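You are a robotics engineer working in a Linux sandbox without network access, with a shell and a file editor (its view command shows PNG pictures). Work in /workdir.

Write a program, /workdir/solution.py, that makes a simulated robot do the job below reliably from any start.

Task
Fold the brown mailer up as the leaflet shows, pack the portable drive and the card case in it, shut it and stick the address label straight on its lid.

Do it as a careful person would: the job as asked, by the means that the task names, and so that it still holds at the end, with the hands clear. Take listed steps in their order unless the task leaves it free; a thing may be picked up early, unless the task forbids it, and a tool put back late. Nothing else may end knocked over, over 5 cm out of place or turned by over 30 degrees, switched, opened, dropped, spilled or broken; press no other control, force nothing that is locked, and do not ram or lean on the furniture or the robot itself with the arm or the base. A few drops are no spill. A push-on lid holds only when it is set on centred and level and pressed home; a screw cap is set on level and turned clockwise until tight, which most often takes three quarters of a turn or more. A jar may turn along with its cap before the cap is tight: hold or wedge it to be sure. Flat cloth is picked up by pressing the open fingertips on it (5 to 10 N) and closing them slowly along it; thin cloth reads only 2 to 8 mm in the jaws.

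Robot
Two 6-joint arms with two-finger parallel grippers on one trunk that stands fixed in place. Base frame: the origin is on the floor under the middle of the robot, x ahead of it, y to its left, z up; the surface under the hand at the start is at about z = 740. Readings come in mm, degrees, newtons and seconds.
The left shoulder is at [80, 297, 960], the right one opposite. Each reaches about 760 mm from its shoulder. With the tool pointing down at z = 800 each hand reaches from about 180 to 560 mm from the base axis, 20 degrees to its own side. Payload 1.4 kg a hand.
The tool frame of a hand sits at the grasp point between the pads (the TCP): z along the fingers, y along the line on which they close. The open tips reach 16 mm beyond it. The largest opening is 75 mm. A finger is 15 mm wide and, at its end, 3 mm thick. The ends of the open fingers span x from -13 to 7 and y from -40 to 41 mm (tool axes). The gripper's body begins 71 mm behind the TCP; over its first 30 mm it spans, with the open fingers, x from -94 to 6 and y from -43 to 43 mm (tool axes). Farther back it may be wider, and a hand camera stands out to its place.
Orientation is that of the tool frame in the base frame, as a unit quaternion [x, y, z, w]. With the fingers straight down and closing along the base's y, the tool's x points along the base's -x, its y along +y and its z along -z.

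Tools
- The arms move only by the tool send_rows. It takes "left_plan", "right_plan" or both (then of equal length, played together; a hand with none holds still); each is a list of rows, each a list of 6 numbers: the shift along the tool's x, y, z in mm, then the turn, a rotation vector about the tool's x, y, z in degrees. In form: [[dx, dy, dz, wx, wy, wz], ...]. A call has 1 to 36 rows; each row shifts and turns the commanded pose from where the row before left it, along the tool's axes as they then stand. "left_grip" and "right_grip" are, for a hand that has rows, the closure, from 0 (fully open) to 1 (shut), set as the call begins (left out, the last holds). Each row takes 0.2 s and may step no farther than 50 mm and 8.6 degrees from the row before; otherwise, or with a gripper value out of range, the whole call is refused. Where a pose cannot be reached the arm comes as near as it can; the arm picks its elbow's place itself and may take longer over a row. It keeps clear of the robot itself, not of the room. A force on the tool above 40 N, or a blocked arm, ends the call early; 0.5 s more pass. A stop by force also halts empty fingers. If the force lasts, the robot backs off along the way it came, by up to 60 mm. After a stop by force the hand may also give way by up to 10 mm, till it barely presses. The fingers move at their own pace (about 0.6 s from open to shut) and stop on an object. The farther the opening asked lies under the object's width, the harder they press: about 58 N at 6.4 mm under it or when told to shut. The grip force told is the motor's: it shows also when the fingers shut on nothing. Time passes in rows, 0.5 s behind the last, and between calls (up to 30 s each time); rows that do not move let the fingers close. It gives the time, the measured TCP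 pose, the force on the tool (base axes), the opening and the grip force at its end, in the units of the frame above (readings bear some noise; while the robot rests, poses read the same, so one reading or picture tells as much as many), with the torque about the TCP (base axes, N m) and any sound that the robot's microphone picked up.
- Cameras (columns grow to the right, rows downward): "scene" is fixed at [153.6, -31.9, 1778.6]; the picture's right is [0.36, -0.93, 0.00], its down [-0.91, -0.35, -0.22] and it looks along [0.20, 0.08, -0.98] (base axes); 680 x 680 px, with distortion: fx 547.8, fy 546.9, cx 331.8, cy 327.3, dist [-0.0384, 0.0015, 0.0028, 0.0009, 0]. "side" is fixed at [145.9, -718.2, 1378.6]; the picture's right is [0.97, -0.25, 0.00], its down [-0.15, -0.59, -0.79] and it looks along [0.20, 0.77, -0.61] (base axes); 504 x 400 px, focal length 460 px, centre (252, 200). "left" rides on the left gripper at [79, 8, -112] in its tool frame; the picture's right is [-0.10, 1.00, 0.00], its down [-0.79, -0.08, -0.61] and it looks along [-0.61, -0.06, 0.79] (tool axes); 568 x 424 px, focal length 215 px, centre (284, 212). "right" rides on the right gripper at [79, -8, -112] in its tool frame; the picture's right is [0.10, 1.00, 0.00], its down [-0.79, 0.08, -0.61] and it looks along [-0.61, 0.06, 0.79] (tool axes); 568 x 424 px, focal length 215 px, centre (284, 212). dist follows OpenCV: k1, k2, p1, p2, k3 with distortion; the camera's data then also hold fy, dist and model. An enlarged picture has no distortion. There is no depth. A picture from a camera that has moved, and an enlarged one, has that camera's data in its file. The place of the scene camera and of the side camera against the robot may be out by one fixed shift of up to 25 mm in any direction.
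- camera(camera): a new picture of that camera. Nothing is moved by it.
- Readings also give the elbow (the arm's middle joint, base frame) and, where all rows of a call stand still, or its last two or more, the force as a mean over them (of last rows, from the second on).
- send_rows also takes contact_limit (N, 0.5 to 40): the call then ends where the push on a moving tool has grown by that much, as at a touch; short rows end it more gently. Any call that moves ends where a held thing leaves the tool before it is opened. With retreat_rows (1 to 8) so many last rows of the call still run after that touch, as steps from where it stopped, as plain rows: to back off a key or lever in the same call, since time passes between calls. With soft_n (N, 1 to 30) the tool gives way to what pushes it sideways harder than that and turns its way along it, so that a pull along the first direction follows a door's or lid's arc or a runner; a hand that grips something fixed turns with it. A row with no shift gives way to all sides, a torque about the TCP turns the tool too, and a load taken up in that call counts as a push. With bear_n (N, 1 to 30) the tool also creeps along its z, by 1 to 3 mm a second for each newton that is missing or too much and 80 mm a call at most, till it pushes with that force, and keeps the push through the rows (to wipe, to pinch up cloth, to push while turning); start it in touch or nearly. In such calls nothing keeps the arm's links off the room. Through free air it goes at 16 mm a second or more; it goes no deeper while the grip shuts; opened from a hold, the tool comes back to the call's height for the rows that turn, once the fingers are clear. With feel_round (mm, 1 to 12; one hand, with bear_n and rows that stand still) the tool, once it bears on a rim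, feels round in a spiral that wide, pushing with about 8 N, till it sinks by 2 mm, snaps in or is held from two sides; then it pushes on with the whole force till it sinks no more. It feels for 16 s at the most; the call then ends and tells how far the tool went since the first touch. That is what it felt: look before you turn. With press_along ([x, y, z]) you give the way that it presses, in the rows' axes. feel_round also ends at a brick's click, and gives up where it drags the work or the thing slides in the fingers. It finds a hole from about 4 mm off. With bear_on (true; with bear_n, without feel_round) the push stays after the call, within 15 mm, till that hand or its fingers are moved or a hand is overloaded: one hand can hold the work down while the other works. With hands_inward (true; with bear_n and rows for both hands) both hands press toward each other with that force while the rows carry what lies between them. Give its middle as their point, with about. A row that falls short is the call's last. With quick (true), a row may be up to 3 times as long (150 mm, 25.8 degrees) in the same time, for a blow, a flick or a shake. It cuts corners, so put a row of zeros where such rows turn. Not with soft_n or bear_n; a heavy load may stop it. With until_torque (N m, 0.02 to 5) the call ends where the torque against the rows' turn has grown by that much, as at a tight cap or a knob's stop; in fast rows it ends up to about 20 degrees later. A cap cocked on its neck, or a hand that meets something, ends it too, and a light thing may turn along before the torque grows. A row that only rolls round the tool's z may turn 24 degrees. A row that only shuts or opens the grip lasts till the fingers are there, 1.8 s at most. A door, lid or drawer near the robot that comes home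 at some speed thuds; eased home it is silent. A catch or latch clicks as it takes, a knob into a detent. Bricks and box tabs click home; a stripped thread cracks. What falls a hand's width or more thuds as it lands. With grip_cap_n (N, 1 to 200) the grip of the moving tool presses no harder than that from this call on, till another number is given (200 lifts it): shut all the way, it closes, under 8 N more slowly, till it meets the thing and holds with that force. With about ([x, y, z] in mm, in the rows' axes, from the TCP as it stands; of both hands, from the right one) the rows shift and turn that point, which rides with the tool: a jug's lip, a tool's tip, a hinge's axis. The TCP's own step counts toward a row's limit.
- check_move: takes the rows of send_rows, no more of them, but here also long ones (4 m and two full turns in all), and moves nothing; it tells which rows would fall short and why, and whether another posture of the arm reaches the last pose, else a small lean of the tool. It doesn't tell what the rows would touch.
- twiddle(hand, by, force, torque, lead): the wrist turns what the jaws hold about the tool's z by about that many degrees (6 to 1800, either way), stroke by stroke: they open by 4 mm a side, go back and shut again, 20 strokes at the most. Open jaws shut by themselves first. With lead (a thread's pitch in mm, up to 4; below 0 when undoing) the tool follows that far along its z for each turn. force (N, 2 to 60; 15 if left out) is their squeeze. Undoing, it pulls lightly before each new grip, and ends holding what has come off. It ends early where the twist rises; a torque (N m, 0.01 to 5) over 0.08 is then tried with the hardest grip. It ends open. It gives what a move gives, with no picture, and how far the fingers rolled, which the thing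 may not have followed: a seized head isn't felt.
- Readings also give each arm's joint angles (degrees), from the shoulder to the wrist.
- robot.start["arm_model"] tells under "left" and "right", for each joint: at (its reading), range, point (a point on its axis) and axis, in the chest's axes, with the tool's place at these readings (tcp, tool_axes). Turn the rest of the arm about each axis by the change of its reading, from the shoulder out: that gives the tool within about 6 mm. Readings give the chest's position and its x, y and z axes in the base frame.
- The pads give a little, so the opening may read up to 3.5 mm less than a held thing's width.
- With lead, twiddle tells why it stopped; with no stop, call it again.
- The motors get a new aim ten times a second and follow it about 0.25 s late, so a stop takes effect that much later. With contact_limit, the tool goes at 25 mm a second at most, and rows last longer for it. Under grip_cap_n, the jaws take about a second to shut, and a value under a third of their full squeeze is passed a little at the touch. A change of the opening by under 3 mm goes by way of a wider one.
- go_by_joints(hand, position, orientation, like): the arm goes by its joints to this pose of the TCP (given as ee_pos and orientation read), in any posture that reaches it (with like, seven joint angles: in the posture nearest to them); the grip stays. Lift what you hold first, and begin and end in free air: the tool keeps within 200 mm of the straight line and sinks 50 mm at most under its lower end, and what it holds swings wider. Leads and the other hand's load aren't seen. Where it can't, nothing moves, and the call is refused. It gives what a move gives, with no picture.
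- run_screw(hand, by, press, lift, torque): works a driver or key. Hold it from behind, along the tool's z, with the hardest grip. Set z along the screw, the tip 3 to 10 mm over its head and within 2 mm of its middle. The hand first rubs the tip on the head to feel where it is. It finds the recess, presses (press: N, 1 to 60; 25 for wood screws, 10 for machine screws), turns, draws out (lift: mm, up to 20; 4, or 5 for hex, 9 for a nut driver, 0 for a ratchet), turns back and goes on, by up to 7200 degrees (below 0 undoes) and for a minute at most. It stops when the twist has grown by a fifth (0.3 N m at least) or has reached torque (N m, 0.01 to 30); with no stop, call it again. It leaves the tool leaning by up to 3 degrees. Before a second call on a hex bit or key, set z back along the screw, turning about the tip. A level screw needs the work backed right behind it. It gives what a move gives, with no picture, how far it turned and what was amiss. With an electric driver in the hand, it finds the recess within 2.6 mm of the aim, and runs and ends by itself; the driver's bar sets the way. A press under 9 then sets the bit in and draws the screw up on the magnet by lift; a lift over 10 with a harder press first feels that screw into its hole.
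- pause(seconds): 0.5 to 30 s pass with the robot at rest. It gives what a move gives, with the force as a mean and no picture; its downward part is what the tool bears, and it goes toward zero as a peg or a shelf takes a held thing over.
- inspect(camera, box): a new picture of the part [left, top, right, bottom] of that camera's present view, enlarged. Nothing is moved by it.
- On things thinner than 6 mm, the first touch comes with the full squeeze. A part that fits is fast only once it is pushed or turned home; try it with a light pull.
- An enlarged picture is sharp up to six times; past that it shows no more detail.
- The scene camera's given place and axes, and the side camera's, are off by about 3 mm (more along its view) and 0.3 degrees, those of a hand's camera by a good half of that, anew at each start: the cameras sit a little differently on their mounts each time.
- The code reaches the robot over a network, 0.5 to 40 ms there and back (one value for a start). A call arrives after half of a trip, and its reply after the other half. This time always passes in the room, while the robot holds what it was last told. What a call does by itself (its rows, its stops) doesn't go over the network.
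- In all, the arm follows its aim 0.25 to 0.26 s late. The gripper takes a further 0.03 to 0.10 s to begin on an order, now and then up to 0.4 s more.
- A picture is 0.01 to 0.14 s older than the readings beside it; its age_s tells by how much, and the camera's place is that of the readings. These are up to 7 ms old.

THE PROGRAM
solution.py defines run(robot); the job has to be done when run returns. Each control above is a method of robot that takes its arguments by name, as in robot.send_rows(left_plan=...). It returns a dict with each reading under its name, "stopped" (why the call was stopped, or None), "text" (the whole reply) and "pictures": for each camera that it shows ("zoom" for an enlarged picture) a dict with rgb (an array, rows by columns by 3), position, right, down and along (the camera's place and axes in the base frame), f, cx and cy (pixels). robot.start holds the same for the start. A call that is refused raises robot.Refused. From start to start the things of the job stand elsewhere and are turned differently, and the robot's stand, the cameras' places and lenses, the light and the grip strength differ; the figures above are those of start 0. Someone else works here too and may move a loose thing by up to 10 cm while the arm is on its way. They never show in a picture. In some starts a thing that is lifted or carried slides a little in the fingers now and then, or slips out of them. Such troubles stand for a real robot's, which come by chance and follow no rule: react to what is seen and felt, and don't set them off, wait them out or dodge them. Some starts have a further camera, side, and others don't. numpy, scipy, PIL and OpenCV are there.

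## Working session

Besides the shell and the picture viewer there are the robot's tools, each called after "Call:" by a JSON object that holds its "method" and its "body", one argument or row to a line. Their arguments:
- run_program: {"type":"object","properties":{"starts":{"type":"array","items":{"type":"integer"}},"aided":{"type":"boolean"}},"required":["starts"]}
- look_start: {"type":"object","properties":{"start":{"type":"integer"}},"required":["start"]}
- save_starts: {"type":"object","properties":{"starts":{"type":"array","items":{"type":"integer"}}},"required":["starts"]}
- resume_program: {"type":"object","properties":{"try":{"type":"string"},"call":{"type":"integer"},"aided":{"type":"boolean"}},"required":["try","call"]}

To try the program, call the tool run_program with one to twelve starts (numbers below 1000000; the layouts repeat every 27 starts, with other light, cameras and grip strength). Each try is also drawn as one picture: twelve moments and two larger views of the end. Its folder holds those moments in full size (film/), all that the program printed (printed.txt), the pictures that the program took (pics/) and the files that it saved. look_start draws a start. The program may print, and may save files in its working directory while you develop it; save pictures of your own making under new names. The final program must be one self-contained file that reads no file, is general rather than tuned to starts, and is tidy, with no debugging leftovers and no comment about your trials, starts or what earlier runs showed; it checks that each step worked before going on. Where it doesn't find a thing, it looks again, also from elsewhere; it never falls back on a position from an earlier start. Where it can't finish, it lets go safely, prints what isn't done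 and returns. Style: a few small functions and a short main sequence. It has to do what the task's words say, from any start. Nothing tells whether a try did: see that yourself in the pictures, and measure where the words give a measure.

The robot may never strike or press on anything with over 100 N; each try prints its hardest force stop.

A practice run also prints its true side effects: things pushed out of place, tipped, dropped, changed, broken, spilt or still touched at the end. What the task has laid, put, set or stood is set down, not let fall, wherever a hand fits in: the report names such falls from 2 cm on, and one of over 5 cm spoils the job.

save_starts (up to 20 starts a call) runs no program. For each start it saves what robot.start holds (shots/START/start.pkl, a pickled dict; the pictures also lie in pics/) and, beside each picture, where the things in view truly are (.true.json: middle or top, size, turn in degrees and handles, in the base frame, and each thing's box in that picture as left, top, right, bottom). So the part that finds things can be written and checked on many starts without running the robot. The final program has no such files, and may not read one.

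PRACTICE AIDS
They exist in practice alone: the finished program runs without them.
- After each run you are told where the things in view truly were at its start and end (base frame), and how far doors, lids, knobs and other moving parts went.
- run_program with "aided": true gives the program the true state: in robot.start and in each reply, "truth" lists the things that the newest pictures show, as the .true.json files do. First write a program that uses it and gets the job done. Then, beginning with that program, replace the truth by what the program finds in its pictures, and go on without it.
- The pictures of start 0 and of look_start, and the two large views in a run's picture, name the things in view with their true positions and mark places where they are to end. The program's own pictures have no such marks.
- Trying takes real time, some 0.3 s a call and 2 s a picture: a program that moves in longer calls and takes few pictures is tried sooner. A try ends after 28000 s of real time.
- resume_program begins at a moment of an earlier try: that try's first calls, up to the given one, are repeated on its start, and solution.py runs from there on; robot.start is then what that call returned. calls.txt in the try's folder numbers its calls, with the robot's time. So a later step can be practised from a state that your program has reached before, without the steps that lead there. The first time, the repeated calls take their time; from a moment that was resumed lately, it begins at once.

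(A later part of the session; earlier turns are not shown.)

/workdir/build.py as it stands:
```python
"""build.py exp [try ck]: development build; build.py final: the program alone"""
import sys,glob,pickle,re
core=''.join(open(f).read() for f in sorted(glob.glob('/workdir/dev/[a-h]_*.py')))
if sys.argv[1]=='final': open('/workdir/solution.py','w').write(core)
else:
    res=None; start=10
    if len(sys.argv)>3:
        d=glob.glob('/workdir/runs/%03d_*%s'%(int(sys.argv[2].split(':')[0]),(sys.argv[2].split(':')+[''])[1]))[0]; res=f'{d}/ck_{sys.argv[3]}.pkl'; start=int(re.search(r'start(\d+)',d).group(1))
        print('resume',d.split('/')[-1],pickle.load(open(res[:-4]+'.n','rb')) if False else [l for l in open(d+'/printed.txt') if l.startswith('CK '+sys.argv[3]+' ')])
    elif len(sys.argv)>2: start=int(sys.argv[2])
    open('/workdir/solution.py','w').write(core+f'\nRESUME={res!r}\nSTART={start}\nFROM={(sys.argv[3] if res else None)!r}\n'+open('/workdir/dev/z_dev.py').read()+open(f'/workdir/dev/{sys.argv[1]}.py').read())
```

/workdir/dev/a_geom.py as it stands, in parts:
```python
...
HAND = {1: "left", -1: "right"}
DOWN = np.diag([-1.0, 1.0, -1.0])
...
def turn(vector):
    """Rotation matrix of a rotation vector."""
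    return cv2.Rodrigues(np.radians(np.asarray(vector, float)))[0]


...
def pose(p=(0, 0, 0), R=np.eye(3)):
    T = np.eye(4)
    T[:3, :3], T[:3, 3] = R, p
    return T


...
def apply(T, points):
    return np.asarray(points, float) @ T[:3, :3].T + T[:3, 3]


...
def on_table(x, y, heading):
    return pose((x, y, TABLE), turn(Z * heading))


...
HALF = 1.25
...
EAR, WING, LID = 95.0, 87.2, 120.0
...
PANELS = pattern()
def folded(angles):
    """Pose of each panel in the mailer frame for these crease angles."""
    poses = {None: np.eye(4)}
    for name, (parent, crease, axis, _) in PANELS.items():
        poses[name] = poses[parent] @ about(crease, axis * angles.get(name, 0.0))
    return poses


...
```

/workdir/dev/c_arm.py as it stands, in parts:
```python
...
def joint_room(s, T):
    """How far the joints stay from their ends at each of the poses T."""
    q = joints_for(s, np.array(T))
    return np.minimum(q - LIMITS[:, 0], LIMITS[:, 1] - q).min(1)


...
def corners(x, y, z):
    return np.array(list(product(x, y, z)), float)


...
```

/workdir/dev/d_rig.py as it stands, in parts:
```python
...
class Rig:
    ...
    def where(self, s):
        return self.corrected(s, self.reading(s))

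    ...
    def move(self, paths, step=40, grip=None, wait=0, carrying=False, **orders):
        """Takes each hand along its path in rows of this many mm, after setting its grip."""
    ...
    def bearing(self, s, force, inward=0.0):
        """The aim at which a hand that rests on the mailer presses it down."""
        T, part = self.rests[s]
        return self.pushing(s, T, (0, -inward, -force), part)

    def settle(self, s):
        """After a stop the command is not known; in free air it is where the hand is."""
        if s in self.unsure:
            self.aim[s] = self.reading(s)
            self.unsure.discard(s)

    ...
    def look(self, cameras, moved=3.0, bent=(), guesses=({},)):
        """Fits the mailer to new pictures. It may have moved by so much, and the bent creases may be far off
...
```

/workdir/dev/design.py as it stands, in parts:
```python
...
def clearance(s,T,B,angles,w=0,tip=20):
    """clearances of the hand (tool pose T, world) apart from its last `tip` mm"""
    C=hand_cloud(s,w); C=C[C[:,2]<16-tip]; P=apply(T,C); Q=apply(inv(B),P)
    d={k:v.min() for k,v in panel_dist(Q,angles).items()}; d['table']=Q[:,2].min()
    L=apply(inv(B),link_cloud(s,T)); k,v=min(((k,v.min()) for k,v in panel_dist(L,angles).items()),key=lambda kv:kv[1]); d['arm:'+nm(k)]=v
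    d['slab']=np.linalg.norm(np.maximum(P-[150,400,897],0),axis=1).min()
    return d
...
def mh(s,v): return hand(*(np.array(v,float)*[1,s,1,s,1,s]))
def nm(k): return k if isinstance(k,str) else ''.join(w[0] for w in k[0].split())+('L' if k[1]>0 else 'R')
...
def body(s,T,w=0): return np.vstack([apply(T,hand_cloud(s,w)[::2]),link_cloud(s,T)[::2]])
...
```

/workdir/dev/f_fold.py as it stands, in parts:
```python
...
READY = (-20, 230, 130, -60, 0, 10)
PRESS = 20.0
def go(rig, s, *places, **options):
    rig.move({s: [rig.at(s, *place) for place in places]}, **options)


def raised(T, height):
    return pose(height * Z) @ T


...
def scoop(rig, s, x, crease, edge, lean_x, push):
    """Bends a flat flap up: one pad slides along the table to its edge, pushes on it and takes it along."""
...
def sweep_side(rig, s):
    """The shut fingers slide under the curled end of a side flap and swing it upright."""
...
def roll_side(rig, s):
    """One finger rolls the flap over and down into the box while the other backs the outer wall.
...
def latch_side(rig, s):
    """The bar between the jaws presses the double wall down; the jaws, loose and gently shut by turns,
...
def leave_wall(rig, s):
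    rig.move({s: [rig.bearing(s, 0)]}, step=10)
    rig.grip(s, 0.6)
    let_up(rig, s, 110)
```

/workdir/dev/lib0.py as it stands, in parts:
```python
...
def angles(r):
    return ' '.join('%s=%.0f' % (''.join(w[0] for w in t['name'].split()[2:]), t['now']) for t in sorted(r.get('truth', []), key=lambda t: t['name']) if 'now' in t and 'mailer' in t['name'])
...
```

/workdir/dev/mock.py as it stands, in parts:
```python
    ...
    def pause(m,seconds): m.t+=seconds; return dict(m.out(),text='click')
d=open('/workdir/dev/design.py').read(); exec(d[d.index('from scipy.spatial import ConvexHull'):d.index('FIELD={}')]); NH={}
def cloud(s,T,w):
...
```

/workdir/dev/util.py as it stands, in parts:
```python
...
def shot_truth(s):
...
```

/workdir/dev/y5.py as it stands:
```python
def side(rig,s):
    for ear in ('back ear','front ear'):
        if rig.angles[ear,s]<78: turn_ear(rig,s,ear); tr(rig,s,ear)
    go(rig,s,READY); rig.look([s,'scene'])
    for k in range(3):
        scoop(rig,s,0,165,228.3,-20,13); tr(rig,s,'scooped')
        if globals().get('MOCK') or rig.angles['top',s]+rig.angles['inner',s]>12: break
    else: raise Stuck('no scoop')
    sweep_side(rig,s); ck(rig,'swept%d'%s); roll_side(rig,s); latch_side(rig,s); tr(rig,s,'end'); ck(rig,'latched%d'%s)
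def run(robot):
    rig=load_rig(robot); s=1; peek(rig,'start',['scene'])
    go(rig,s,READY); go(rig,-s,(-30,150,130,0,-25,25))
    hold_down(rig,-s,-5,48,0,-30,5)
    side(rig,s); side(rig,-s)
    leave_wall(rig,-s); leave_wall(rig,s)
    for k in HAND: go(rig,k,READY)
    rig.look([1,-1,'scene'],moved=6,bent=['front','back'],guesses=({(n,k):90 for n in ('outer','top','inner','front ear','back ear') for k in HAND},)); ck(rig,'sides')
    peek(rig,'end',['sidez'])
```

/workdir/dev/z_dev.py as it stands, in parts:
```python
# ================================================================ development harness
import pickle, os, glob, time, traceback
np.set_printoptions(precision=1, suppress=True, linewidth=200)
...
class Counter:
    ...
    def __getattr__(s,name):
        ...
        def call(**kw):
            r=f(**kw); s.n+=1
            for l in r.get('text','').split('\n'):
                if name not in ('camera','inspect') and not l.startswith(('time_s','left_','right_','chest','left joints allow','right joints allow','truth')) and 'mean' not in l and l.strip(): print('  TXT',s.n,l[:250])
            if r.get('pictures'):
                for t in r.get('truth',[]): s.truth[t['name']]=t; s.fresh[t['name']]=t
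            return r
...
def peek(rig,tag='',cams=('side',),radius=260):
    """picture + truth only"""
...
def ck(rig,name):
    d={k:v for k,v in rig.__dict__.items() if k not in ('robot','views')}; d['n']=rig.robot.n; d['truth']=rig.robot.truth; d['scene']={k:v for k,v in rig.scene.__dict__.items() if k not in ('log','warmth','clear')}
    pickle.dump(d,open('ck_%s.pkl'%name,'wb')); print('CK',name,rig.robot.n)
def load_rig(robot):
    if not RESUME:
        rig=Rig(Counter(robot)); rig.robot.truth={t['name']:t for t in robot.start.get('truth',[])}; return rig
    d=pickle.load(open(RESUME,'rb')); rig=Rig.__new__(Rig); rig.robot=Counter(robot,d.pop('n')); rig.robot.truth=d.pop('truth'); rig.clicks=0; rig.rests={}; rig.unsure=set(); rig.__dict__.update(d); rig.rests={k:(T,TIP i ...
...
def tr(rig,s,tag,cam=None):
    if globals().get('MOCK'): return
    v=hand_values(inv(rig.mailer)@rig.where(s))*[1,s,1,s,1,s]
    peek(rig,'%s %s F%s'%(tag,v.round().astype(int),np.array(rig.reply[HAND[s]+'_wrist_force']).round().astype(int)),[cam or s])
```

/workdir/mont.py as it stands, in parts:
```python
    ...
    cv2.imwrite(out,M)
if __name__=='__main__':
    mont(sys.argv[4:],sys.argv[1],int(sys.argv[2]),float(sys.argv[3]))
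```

Call:
{"method": "resume_program", "body": {
  "try": "058_start10",
  "call": 149,
  "aided": true
}}

```text
start 10: the program crashed; ended at 467 s after 93 calls; force stops 1, the hardest at 40 N; side effects: rp box right inner is still touched; rp box left side is still touched; picture: runs/066_start10/film.png
truly, at the start (base frame, mm): brown mailer middle [397.0, -44.0, 741.0], turned -90.0 degrees; portable drive middle [362.0, 283.0, 749.0], turned -15.0 degrees; brown mailer inside top [401.0, -44.0, 743.0], turned -90.0 degrees; card case middle [584.0, 210.0, 748.0], turned 147.0 degrees; address label middle [527.0, -394.0, 815.0], turned -88.0 degrees; brown mailer right front ear middle [304.0, -166.0, 741.0], turned to -0.0 degrees (shut 90.0, open 0.0); brown mailer front wall middle [304.0, -44.0, 741.0], turned to 0.0 degrees (shut 90.0, open 0.0); brown mailer right outer wall middle [396.0, -174.0, 741.0], turned to 0.0 degrees (shut 90.0, open 0.0); brown mailer right wall top middle [396.0, -209.0, 741.0], turned to 0.0 degrees (shut 90.0, open 0.0); brown mailer right inner wall middle [395.0, -243.0, 741.0], turned to 0.0 degrees (shut 90.0, open 0.0); brown mailer right back ear middle [488.0, -167.0, 741.0], turned to 0.0 degrees (shut 90.0, open 0.0); brown mailer back wall middle [490.0, -45.0, 741.0], turned to -0.0 degrees (shut 90.0, open 0.0); brown mailer left front ear middle [306.0, 79.0, 741.0], turned to -0.0 degrees (shut 90.0, open 0.0); brown mailer left outer wall middle [397.0, 86.0, 741.0], turned to 0.0 degrees (shut 90.0, open 0.0); brown mailer left wall top middle [397.0, 121.0, 741.0], turned to 0.0 degrees (shut 90.0, open 0.0); brown mailer right lid wing middle [581.0, -156.0, 741.0], turned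 to 0.0 degrees (shut 90.0, open 0.0)
truly, at the end (base frame, mm): brown mailer middle [408.0, -61.0, 742.0], turned -95.0 degrees; portable drive middle [362.0, 283.0, 749.0], turned -15.0 degrees; brown mailer inside top [412.0, -61.0, 743.0], turned -95.0 degrees; card case middle [584.0, 210.0, 748.0], turned 147.0 degrees; address label middle [527.0, -394.0, 815.0], turned -88.0 degrees; brown mailer left back ear middle [454.0, 30.0, 774.0], turned to 89.5 degrees (shut 90.0, open 0.0); brown mailer left inner wall middle [417.0, 30.0, 774.0], turned to 93.0 degrees (shut 90.0, open 0.0); brown mailer left outer wall middle [417.0, 37.0, 773.0], turned to 89.5 degrees (shut 90.0, open 0.0); brown mailer right inner wall middle [389.0, -259.0, 742.0], turned to 0.3 degrees (shut 90.0, open 0.0); brown mailer left wall top middle [417.0, 34.0, 805.0], turned to 86.3 degrees (shut 90.0, open 0.0); brown mailer right wall top middle [392.0, -225.0, 742.0], turned to -0.3 degrees (shut 90.0, open 0.0); brown mailer left front ear middle [380.0, 37.0, 774.0], turned to 89.5 degrees (shut 90.0, open 0.0); brown mailer right outer wall middle [396.0, -190.0, 742.0], turned to 0.3 degrees (shut 90.0, open 0.0); brown mailer back wall middle [472.0, -67.0, 773.0], turned to 84.3 degrees (shut 90.0, open 0.0); brown mailer left lid wing middle [483.0, 43.0, 865.0], turned to 3.0 degrees (shut 90.0, open 0.0); brown mailer right front ear middle [361.0, -157.0, 774.0], turned to 79.4 degrees (shut 90.0, open 0.0)
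truly, parts that move: brown mailer right front ear turns from 90 (shut) to 0 (open) degrees: -0 at the start, -0 to 79.9 on the way, 79.4 at the end; brown mailer front wall turns from 90 (shut) to 0 (open) degrees: 0 at the start, 0 to 84.3 on the way, 84.3 at the end; brown mailer right outer wall turns from 90 (shut) to 0 (open) degrees: 0 at the start, 0 to 0.3 on the way, 0.3 at the end; brown mailer right wall top turns from 90 (shut) to 0 (open) degrees: 0 at the start, -0.4 to 0 on the way, -0.3 at the end; brown mailer right inner wall turns from 90 (shut) to 0 (open) degrees: 0 at the start, 0 to 0.4 on the way, 0.3 at the end; brown mailer right back ear turns from 90 (shut) to 0 (open) degrees: 0 at the start, 0 to 80 on the way, 80 at the end; brown mailer back wall turns from 90 (shut) to 0 (open) degrees: -0 at the start, -0 to 84.3 on the way, 84.3 at the end; brown mailer left front ear turns from 90 (shut) to 0 (open) degrees: -0 at the start, -0 to 96.8 on the way, 89.5 at the end
1 tL=50
197 (88, 58, 28, 7) [ 28  88  57  -1 -46  29] F[ 2 -1  4]  box 408 -59 -3 err -4 1 1 tL=67 iL=48
199 (90, 50, 20, 6) [ 30  86  52   0 -46  21] F[-2  1  7]  box 408 -59 -3 err -4 1 1 feL=97 tL=66 iL=61
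201 (92, 41, 10, 4) [ 32  86  45   0 -47  12] F[0 0 4]  box 408 -59 -3 err -4 2 1 feL=94 beL=94 tL=63 iL=78
203 (95, 32, 0, 2) [ 32  88  35   0 -47   2] F[-2  1  3]  box 408 -59 -3 err -4 1 1 feL=89 beL=89 oL=89 iL=91
  TXT 204 stopped in row 4 (left hand): the held thing left the tool; the commanded pose is now the measured one
  TXT 207 stopped in row 2 (left hand): the held thing left the tool; the commanded pose is now the measured one
213 held 27 [ 27  97  13   0 -47  -4] F[-3  0 27]  box 408 -59 -3 err -3 -0 1 front=83 back=83 oL=90 tL=69 iL=108
216 eased [ 27  97  13   0 -47  -4] F[-3  1 27]  box 408 -59 -3 err -3 -0 1 
219 closed 9.4 [ 29  95  22   0 -47  -3] F[1 0 0]  box 408 -59 -3 err -2 -0 1 TILT1 tL=67 iL=113
  TXT 224 heard: click, click
225 held 27 [ 25  96  12   0 -47  -3] F[-3  2 26]  box 408 -59 -3 err 0 2 1 tL=80 iL=101
228 eased [ 25  96  12   0 -47  -3] F[-1  0 23]  box 408 -59 -3 err 0 1 2 tL=84 iL=96
230 end [ 26  94  13   0 -47  -3] F[ 0 -1 20]  box 408 -59 -3 err 0 1 2 
CK latched1 230
233 look q0.88 box 406 -61 -5 err -2 -1 0 front=84 back=84 lid=7 feL=90 beL=90 oL=90 tL=86 iL=94 feR=80/? beR=80/?
  TXT 242 stops so far: 1, the hardest at 40 N
  TXT 242 stopped in row 5 (right hand): the force on the tool passed its limit at 40 N (the readings are from after the stop); the commanded pose is now the measured one
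Traceback (most recent call last):
  File "solution.py", line 867, in run
    side(rig,s); side(rig,-s)
                 ~~~~^^^^^^^^
  File "solution.py", line 859, in side
    scoop(rig,s,0,165,228.3,-20,13); tr(rig,s,'scooped')
    ~~~~~^^^^^^^^^^^^^^^^^^^^^^^^^^
  File "solution.py", line 625, in scoop
    rig.move({s: [rig.pushing(s, pad(0, 0, level + 4), (0, -push, 0))]}, step=1.5)
    ~~~~~~~~^^^^^^^^^^^^^^^^^^^^^^^^^^^^^^^^^^^^^^^^^^^^^^^^^^^^^^^^^^^^^^^^^^^^^^
  File "solution.py", line 500, in move
    raise Stuck(stop)
<run_path>.Stuck: stopped in row 5 (right hand): the force on the tool passed its limit at 40 N (the readings are from after the stop); the commanded pose is now the measured one
```

```bash
cd /workdir; python3 - <<'E'
p='dev/z_dev.py'; s=open(p).read()
s=s.replace("            if r.get('pictures'):","""            if 'left_wrist_force' in r and (globals().get('FLOG') or max(np.linalg.norm(r[h+'_wrist_force']) for h in ('left','right'))>33): print('  F',s.n,sys._getframe(3).f_code.co_name,*[np.round(r[h+'_wrist_force']).astype(int) for h in ('left','right')],*[np.round(r[h+'_ee_pos']).astype(int) for h in ('left','right')])
            if r.get('pictures'):""").replace("import pickle, os,","import sys, pickle, os,")
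open(p,'w').write(s)
E
cat > dev/y6.py <<'E'
exec(open('/workdir/dev/y5.py').read().split('def run')[0])
def run(robot):
    global FLOG
    rig=load_rig(robot); s=1; FLOG=True
    go(rig,-s,READY); rig.look([-s,'scene'])
    for k in range(3):
        try: scoop(rig,-s,0,165,228.3,-20,13)
        except Stuck as e:
            tr(rig,-s,'stuck'); rig.move({-s:[raised(rig.where(-s),60)],s:[rig.bearing(s,PRESS)]},step=15); rig.settle(-s)
        tr(rig,-s,'scooped')
        if rig.angles['top',-s]+rig.angles['inner',-s]>12: break
    FLOG=False
    sweep_side(rig,-s); ck(rig,'swept'); roll_side(rig,-s); latch_side(rig,-s)
    leave_wall(rig,-s); leave_wall(rig,s)
    for k in HAND: go(rig,k,READY)
    rig.look([1,-1,'scene'],moved=6,bent=['front','back'],guesses=({(n,k):90 for n in ('outer','top','inner','front ear','back ear') for k in HAND},)); ck(rig,'sides')
    peek(rig,'end',['sidez'])
E
python3 build.py y6 66 latched1
```

```text
resume 066_start10 ['CK latched1 230\n']
```

Call:
{"method": "resume_program", "body": {
  "try": "066_start10",
  "call": 230,
  "aided": true
}}

```text
start 10: the program ran to its end; ended at 563 s after 83 calls; force stops 0; side effects: none; picture: runs/067_start10/film.png
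truly, at the start (base frame, mm): brown mailer middle [397.0, -44.0, 741.0], turned -90.0 degrees; portable drive middle [362.0, 283.0, 749.0], turned -15.0 degrees; brown mailer inside top [401.0, -44.0, 743.0], turned -90.0 degrees; card case middle [584.0, 210.0, 748.0], turned 147.0 degrees; address label middle [527.0, -394.0, 815.0], turned -88.0 degrees; brown mailer right front ear middle [304.0, -166.0, 741.0], turned to -0.0 degrees (shut 90.0, open 0.0); brown mailer front wall middle [304.0, -44.0, 741.0], turned to 0.0 degrees (shut 90.0, open 0.0); brown mailer right outer wall middle [396.0, -174.0, 741.0], turned to 0.0 degrees (shut 90.0, open 0.0); brown mailer right wall top middle [396.0, -209.0, 741.0], turned to 0.0 degrees (shut 90.0, open 0.0); brown mailer right inner wall middle [395.0, -243.0, 741.0], turned to 0.0 degrees (shut 90.0, open 0.0); brown mailer right back ear middle [488.0, -167.0, 741.0], turned to 0.0 degrees (shut 90.0, open 0.0); brown mailer back wall middle [490.0, -45.0, 741.0], turned to -0.0 degrees (shut 90.0, open 0.0); brown mailer left front ear middle [306.0, 79.0, 741.0], turned to -0.0 degrees (shut 90.0, open 0.0); brown mailer left outer wall middle [397.0, 86.0, 741.0], turned to 0.0 degrees (shut 90.0, open 0.0); brown mailer left wall top middle [397.0, 121.0, 741.0], turned to 0.0 degrees (shut 90.0, open 0.0); brown mailer right lid wing middle [581.0, -156.0, 741.0], turned to 0.0 degrees (shut 90.0, open 0.0)
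truly, at the end (base frame, mm): brown mailer middle [412.0, -60.0, 741.0], turned -94.0 degrees; portable drive middle [362.0, 283.0, 749.0], turned -15.0 degrees; brown mailer inside top [416.0, -60.0, 743.0], turned -94.0 degrees; card case middle [584.0, 210.0, 748.0], turned 147.0 degrees; address label middle [527.0, -394.0, 815.0], turned -88.0 degrees; brown mailer left lid wing middle [483.0, 46.0, 865.0], turned to 2.9 degrees (shut 90.0, open 0.0); brown mailer right lid wing middle [470.0, -174.0, 865.0], turned to 0.1 degrees (shut 90.0, open 0.0); brown mailer left wall top middle [419.0, 35.0, 805.0], turned to 88.5 degrees (shut 90.0, open 0.0); brown mailer right wall top middle [406.0, -155.0, 804.0], turned to 90.7 degrees (shut 90.0, open 0.0); brown mailer left outer wall middle [419.0, 39.0, 773.0], turned to 89.5 degrees (shut 90.0, open 0.0); brown mailer left front ear middle [382.0, 38.0, 774.0], turned to 89.5 degrees (shut 90.0, open 0.0); brown mailer left inner wall middle [418.0, 32.0, 774.0], turned to 90.8 degrees (shut 90.0, open 0.0); brown mailer right front ear middle [369.0, -152.0, 774.0], turned to 89.5 degrees (shut 90.0, open 0.0); brown mailer right outer wall middle [405.0, -158.0, 773.0], turned to 89.5 degrees (shut 90.0, open 0.0); brown mailer right inner wall middle [406.0, -151.0, 773.0], turned to 88.7 degrees (shut 90.0, open 0.0); brown mailer right back ear middle [443.0, -157.0, 774.0], turned to 89.5 degrees (shut 90.0, open 0.0)
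truly, parts that move: brown mailer right front ear turns from 90 (shut) to 0 (open) degrees: -0 at the start, -0 to 92.3 on the way, 89.5 at the end; brown mailer front wall turns from 90 (shut) to 0 (open) degrees: 0 at the start, 0 to 84.4 on the way, 84.4 at the end; brown mailer right outer wall turns from 90 (shut) to 0 (open) degrees: 0 at the start, 0 to 90.6 on the way, 89.5 at the end; brown mailer right wall top turns from 90 (shut) to 0 (open) degrees: 0 at the start, -0.4 to 91.3 on the way, 90.7 at the end; brown mailer right inner wall turns from 90 (shut) to 0 (open) degrees: 0 at the start, 0 to 110.8 on the way, 88.7 at the end; brown mailer right back ear turns from 90 (shut) to 0 (open) degrees: 0 at the start, 0 to 92.3 on the way, 89.5 at the end; brown mailer back wall turns from 90 (shut) to 0 (open) degrees: -0 at the start, -0 to 84.7 on the way, 84.7 at the end; brown mailer left front ear turns from 90 (shut) to 0 (open) degrees: -0 at the start, -0 to 96.8 on the way, 89.5 at the end
  F 231 go [ 0 -1 20] [-1  0  0] [427  23 772] [ 375 -291  887]
233 look q0.88 box 406 -61 -5 err -2 -1 0 front=84 back=84 lid=7 feL=90 beL=90 oL=90 tL=86 iL=94 feR=80/? beR=80/?
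  F 234 scoop [ 0  0 20] [0 0 1] [427  23 772] [ 383 -282  779]
  F 235 touch [ 0  0 19] [-1  0  1] [427  23 772] [ 383 -282  767]
  F 236 touch [ 1  0 19] [0 1 0] [427  23 772] [ 383 -282  765]
  F 237 touch [ 0  0 19] [-1  1  1] [427  23 772] [ 383 -283  764]
  F 238 touch [ 1  0 20] [0 0 1] [427  23 772] [ 383 -283  761]
  F 239 touch [-1 -1 20] [0 0 1] [427  23 772] [ 383 -282  760]
  F 240 touch [ 1 -1 19] [-4  0  9] [427  23 772] [ 383 -282  758]
  F 241 scoop [ 1  4 12] [ -4 -16  21] [427  19 774] [ 382 -277  758]
  F 242 scoop [-2  4 17] [ -1 -11   2] [427  19 774] [ 383 -272  760]
  F 243 scoop [ 1  3 15] [ 2 -3  0] [427  20 774] [ 387 -230  810]
  F 244 scoop [-1 -1 16] [ 0  0 -1] [428  24 772] [ 382 -292  849]
245 scooped [ -2 230  94   0 -20  14] F[ 0  0 -1]  box 406 -61 -5 err -2 -2 0 tL=88 iL=92 tR=5 iR=17
CK swept 260
262 over [ 29  89  66   0 -46  30] F[ 0 -1  4]  box 406 -61 -5 err -2 -2 0 feR=90 beR=90 oR=90 tR=34 iR=45
264 narrowed [ 30  89  69   0 -46  30] F[0 0 4]  box 406 -61 -5 err -2 -2 0 tR=40 iR=43
266 (88, 58, 28, 7) [ 30  89  56   0 -46  28] F[ 1 -1  5]  box 406 -61 -5 err -2 -2 0 tR=76 iR=41
268 (90, 50, 20, 6) [ 30  88  49   0 -46  21] F[2 2 4]  box 406 -61 -5 err -2 -2 0 tR=90
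270 (92, 41, 10, 4) [ 31  86  44   0 -46  12] F[-1 -1  4]  box 406 -61 -5 err -2 -2 0 iR=49
272 (95, 32, 0, 2) [ 32  87  35   0 -47   2] F[-1  1  2]  box 406 -61 -5 err -2 -2 0 iR=60
279 held 22 [ 38  91  27   1 -51  -3] F[-6 -2 23]  box 406 -61 -5 err -6 -4 -2 feR=92 beR=92 tR=71 iR=101
282 eased [ 39  91  26   1 -51  -3] F[-2 -3 19]  box 406 -61 -5 err -7 -4 -2 feR=90 beR=90
  TXT 283 stopped in row 6 (right hand): the held thing left the tool; the commanded pose is now the measured one
286 closed 9.4 [ 26  94  23  -1 -47  -2] F[-1  0 -1]  box 406 -61 -5 err -7 -1 -1 TILT1 iR=111
  TXT 288 heard: click, click
295 held 42 [ 19 100   5  -1 -45  -3] F[-2  1 26]  box 406 -61 -5 err -7 -1 -1 tR=86 iR=94
298 eased [ 18  99   4  -1 -45  -3] F[-1  1 28]  box 406 -61 -5 err -7 -1 -1 tR=91 iR=89
312 look q0.77 box 410 -60 -4 err -2 0 0 front=86/? back=84/? lid=8/? feL=90 beL=90 oL=90 tL=88 iL=91 feR=90 beR=90/? oR=90 tR=91 iR=89
CK sides 312
313 end  box 410 -60 -4 err -2 0 0
```

```bash
cd /workdir
cat dev/util.py | head -40; cat > t.py <<'E'
exec(open('dev/design.py').read())
ims=[]
for k in range(27):
    T=shot_truth(k)[1]; im=np.full((240,330,3),255,np.uint8)
    px=lambda P:np.c_[(550-np.array(P)[:,1])*.28,(900-np.array(P)[:,0])*.28].astype(np.int32)
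    m=T['brown mailer']; B=on_table(*m['centre'][:2],m['yaw']+90)
    for n,p in PANELS.items(): cv2.fillPoly(im,[px(apply(B,p[3]))],(90,150,200))
    for n,c in (('portable drive',(200,80,0)),('card case',(0,200,230)),('address label',(0,0,0))):
        if n not in T: continue
        t=T[n]; sz=t['size']; P=apply(on_table(*t['centre'][:2],t['yaw']),corners((-sz[0]/2,sz[0]/2),(-sz[1]/2,sz[1]/2),[0]))[[0,1,3,2]]; cv2.fillPoly(im,[px(P)],c)
    for x in (150,400): cv2.polylines(im,[px([(x,-400),(x,400)])],False,(180,180,180))
    cv2.polylines(im,[px([(100,0),(800,0)])],False,(220,220,220))
    cv2.putText(im,str(k),(5,20),0,.6,(0,0,255),2); cv2.rectangle(im,(0,0),(329,239),(0,0,0)); ims.append(im)
ims+=[ims[0]*0]*3
cv2.imwrite('m.png',np.vstack([np.hstack(ims[i:i+5]) for i in range(0,30,5)]))
E
python3 t.py; cat tab.py | head -20
```

```text
import json,glob,pickle,sys,os
np.set_printoptions(precision=1, suppress=True, linewidth=200)
def loadpic(f):
    p=json.load(open(f[:-4]+'.json')); p={k:(np.array(v) if isinstance(v,list) else v) for k,v in p.items()}; p['rgb']=cv2.imread(f)[...,::-1].copy(); return p
def true_box(things):
    seen={t['name']:t for t in things}
    m=seen['brown mailer']; a=m['yaw']+90; A=[];B=[]
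    return on_table(*m['centre'][:2],a)
def shot_truth(s):
    th=[]
    for f in glob.glob(f'/workdir/shots/{s}/pics/*.true.json'): th+=json.load(open(f))['things']
    seen={t['name']:t for t in th}
    C={'back wall':(93.2,0),'front wall':(-92.7,0),'lid':(184.5,0)}
    for s_,n in ((1,'left '),(-1,'right ')):
        C.update({n+'back ear':(91.7,122.5*s_),n+'front ear':(-91.7,122.5*s_),n+'inner wall':(0,199.1*s_),n+'outer wall':(0,130*s_),n+'wall top':(0,164.9*s_),n+'lid wing':(185.8,110.2*s_)})
    A=[(0,0)];B=[seen['brown mailer']['centre'][:2]]
    for k,v in C.items():
        if 'brown mailer '+k in seen: A.append(v);B.append(seen['brown mailer '+k]['centre'][:2])
    A=np.array(A,float);B=np.array(B);a=A-A.mean(0);b=B-B.mean(0)
    h=np.degrees(np.arctan2(np.sum(a[:,0]*b[:,1]-a[:,1]*b[:,0]),np.sum(a*b)))
    c=B.mean(0)-turn(Z*h)[:2,:2]@A.mean(0)
    return on_table(*c,h),seen
def draw(view,T,angles,im=None,col=(0,255,0),scale=1):
    im=cv2.resize(view.rgb[...,::-1].copy(),None,fx=scale,fy=scale,interpolation=cv2.INTER_CUBIC) if im is None else im
    poses=folded(angles)
    for n,p in PANELS.items():
        q=(view.pixels(apply(T@poses[n],p[3]))+.5)*scale-.5
        cv2.polylines(im,[(np.clip(q,-5000,5000)*16).astype(np.int32)],True,col,1,cv2.LINE_AA,4)
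    return im
def tile(ims,cols,out='/workdir/m.png'):
    h=max(i.shape[0] for i in ims); w=max(i.shape[1] for i in ims)
    M=np.zeros(((len(ims)+cols-1)//cols*h,cols*w,3),np.uint8)
    for k,i in enumerate(ims): M[k//cols*h:k//cols*h+i.shape[0],k%cols*w:k%cols*w+i.shape[1]]=i
    cv2.imwrite(out,M)
import json,sys,pickle,numpy as np
for s in range(40):
    seen={}
    for c in ['scene','side','left','right']:
        try:
            for t in json.load(open(f'shots/{s}/pics/000_{c}.true.json'))['things']:
                seen[t['name']]=t
        except FileNotFoundError: pass
    d=pickle.load(open(f'shots/{s}/start.pkl','rb'))
    o=f'{s:2d} '
    for n in ['brown mailer','portable drive','card case','address label']:
        t=seen.get(n)
        o+=(' | '+' '.join('%4d'%v for v in t['centre'])+' s'+','.join('%d'%v for v in t['size'])+' y%4d'%t['yaw']) if t else ' | -'
    print(o, d['pictures']['scene']['position'].round(), d['chest position'], [n for n in seen if 'brown mailer' not in n and n not in ('portable drive','card case','address label')])
```

View /workdir/m.png

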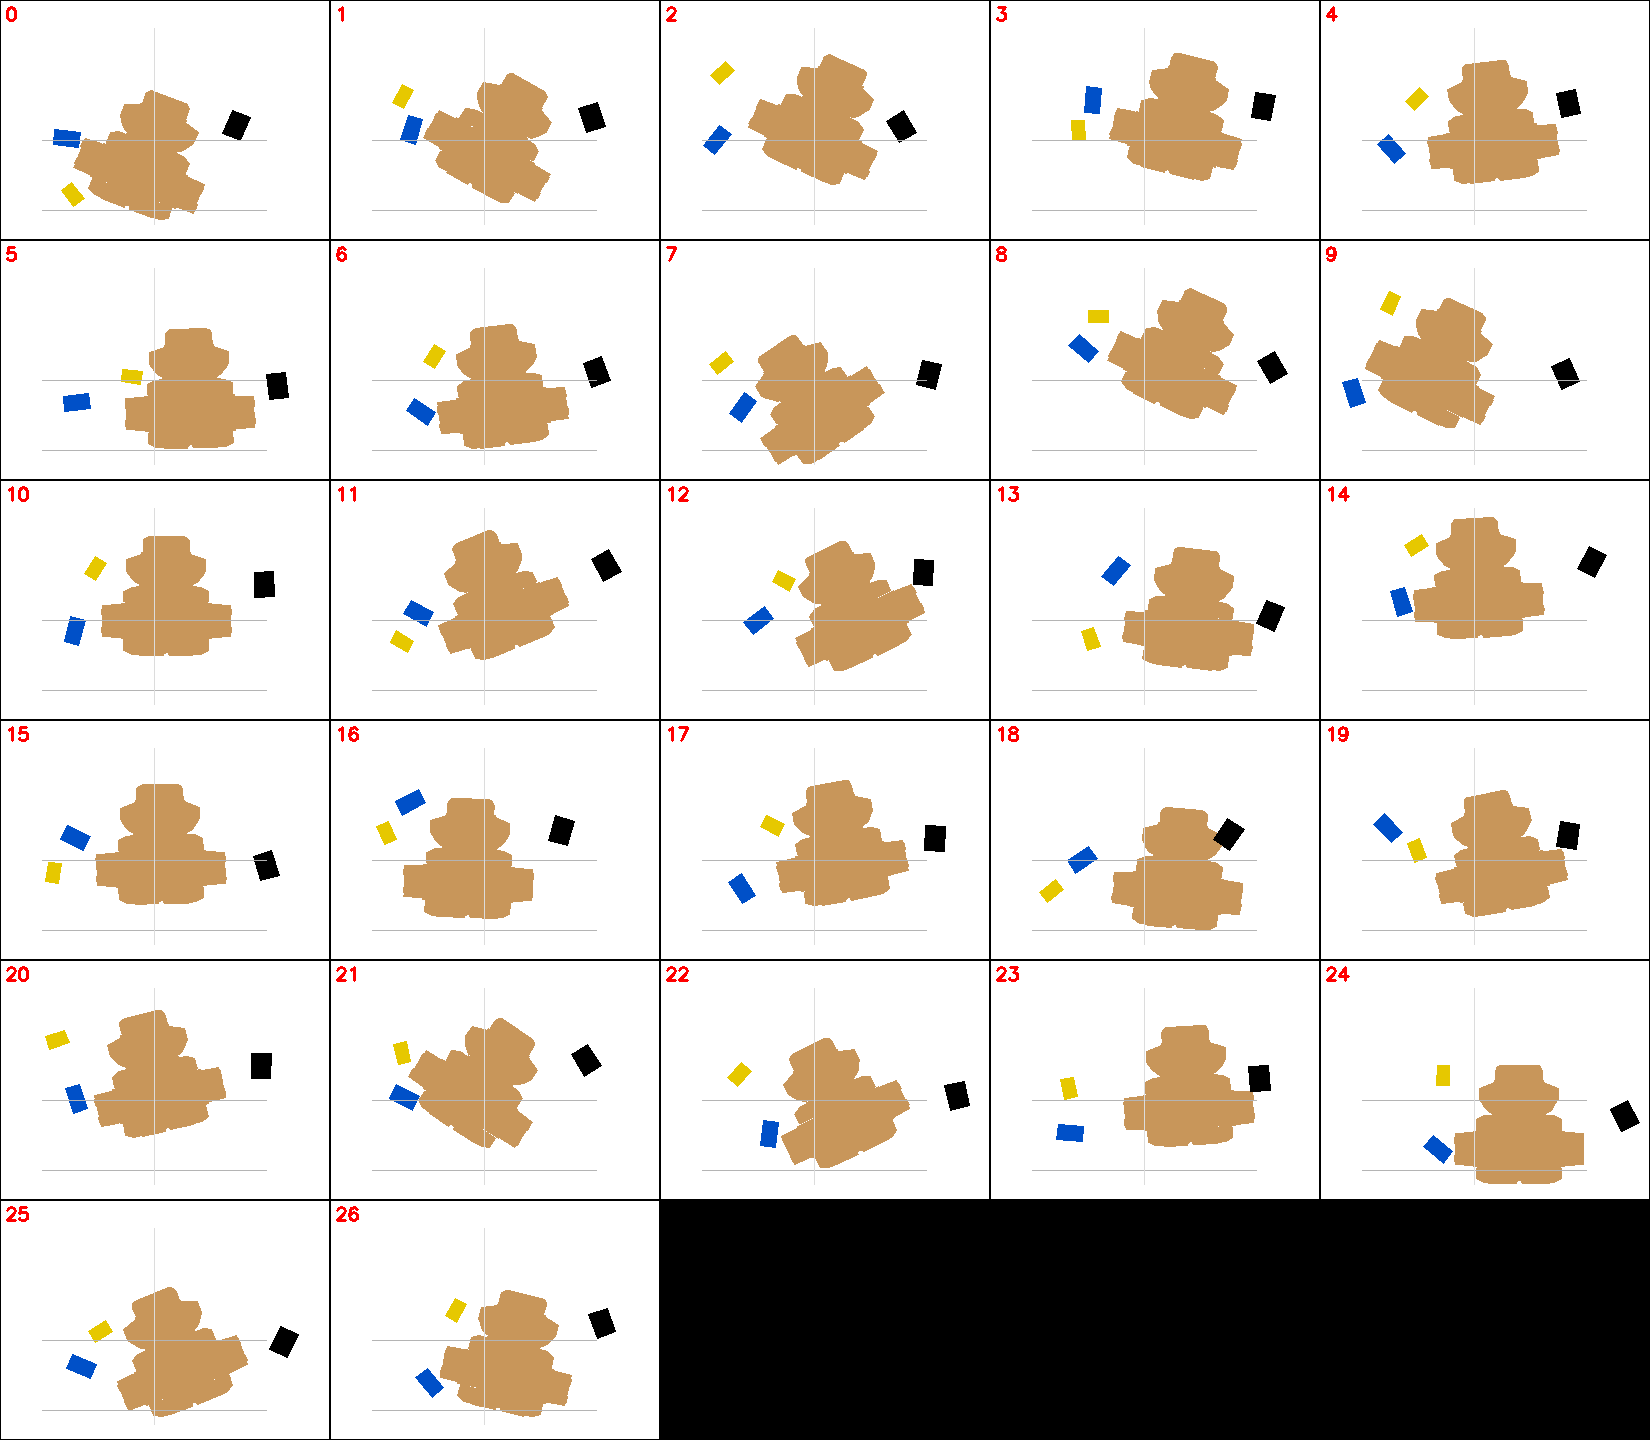

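```bash
cd /workdir; cat > t.py <<'E'
exec(open('dev/design.py').read())
base={'front':84.4,'back':84.4,'lid':7,**{(n,k):90 for k in (1,-1) for n in ('front ear','back ear','outer','top','inner')}}
def rep(s,B,poses,angs,w,tip,pin=None,tag=''):
    out=[]
    for T,ang in zip(poses,angs):
        d=clearance(s,T,B,ang,w,tip); k=min(d,key=d.get); h='' if pin is None else ' h%d'%min(99,cKDTree(body(-s,pin,0)).query(body(s,T,w))[0].min())
        out.append('r%.0f %s%.0f%s'%(joint_room(s,[T])[0],nm(k),d[k],h))
    print(tag,' | '.join(out))
if __name__=='__main__':
 for s,x0,y0 in ((1,410,-60),(1,400,40),(-1,410,-60),(-1,400,40)):
  B=on_table(x0,y0,0); pin=B@mh(-s,(-10,35,21,0,-32,12))
  d=clearance(-s,pin,B,base,0,35); print(s,x0,y0,'pin',min(d,key=d.get),round(min(d.values())))
  for sw in (-10,-25):
    Q=(0,30,60,90,110); angs=[{**base,'flap':q} for q in Q]
    rep(s,B,[B@folded(a)['flap']@pose((274,70*s,HALF),turn(Z*sw*s)@turn(-X*90*s)@DOWN) for a in angs],[{**a,'flap':180} for a in angs],3,40,pin,'flap%d'%sw)
  for lean in (60,72):
    Q=(-10,45,90,125,140); angs=[{**base,'flap':47,('wing',s):q} for q in Q]; P=[]
    for a in angs:
        p=apply(folded(a)['wing',s],(172,s*(WING+40),-2))*(1,s,1); P.append(B@mh(s,(p[0]+30,p[1],p[2],-90,0,lean)))
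    rep(s,B,P,angs,60,12,pin,'wing%d'%lean)
E
python3 t.py
```

```text
1 410 -60 pin ('top', -1) 15
flap-10 r19 lid27 h77 | r25 lid28 h67 | r27 lid27 h66 | r1 wL26 h69 | r-12 wL19 h67
flap-25 r31 lid34 h76 | r41 lid33 h67 | r37 lid33 h66 | r-3 wL33 h69 | r-23 tL19 h68
wing60 r30 wL-1 h99 | r31 wL1 h99 | r33 wL5 h99 | r34 flap0 h80 | r34 flap1 h73
wing72 r18 wL-0 h99 | r19 wL4 h99 | r21 wL10 h99 | r23 wL9 h87 | r24 wL8 h81
1 400 40 pin ('top', -1) 15
flap-10 r9 lid27 h78 | r12 lid28 h66 | r14 lid27 h61 | r-6 wL26 h64 | r-27 wL19 h67
flap-25 r24 lid34 h77 | r29 lid33 h63 | r28 lid33 h57 | r-13 wL33 h61 | r-38 tL19 h68
wing60 r28 wL-1 h99 | r28 wL1 h99 | r28 wL5 h88 | r29 flap0 h67 | r29 flap1 h62
wing72 r16 wL-0 h99 | r16 wL4 h99 | r16 wL10 h99 | r17 wL9 h87 | r17 wL8 h81
-1 410 -60 pin ('top', 1) 15
flap-10 r8 lid27 h77 | r9 lid27 h67 | r10 lid27 h60 | r-4 wR26 h64 | r-29 wR15 h68
flap-25 r24 lid34 h77 | r27 lid34 h62 | r30 lid33 h53 | r-11 wR33 h57 | r-38 tR18 h69
wing60 r23 wR-0 h99 | r24 wR1 h99 | r28 wR5 h82 | r28 flap-0 h62 | r29 flap-1 h58
wing72 r10 wR-0 h99 | r12 wR4 h99 | r16 wR9 h99 | r16 wR9 h81 | r16 wR7 h75
-1 400 40 pin ('top', 1) 15
flap-10 r17 lid27 h75 | r23 lid27 h64 | r26 lid27 h61 | r-2 wR26 h65 | r-16 wR15 h68
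flap-25 r29 lid34 h75 | r39 lid34 h62 | r34 lid33 h59 | r-7 wR33 h65 | r-28 tR18 h69
wing60 r29 wR-0 h99 | r30 wR1 h99 | r32 wR5 h91 | r33 flap-0 h68 | r33 flap-1 h62
wing72 r17 wR-0 h99 | r18 wR4 h99 | r20 wR9 h99 | r22 wR9 h81 | r22 wR7 h75
```

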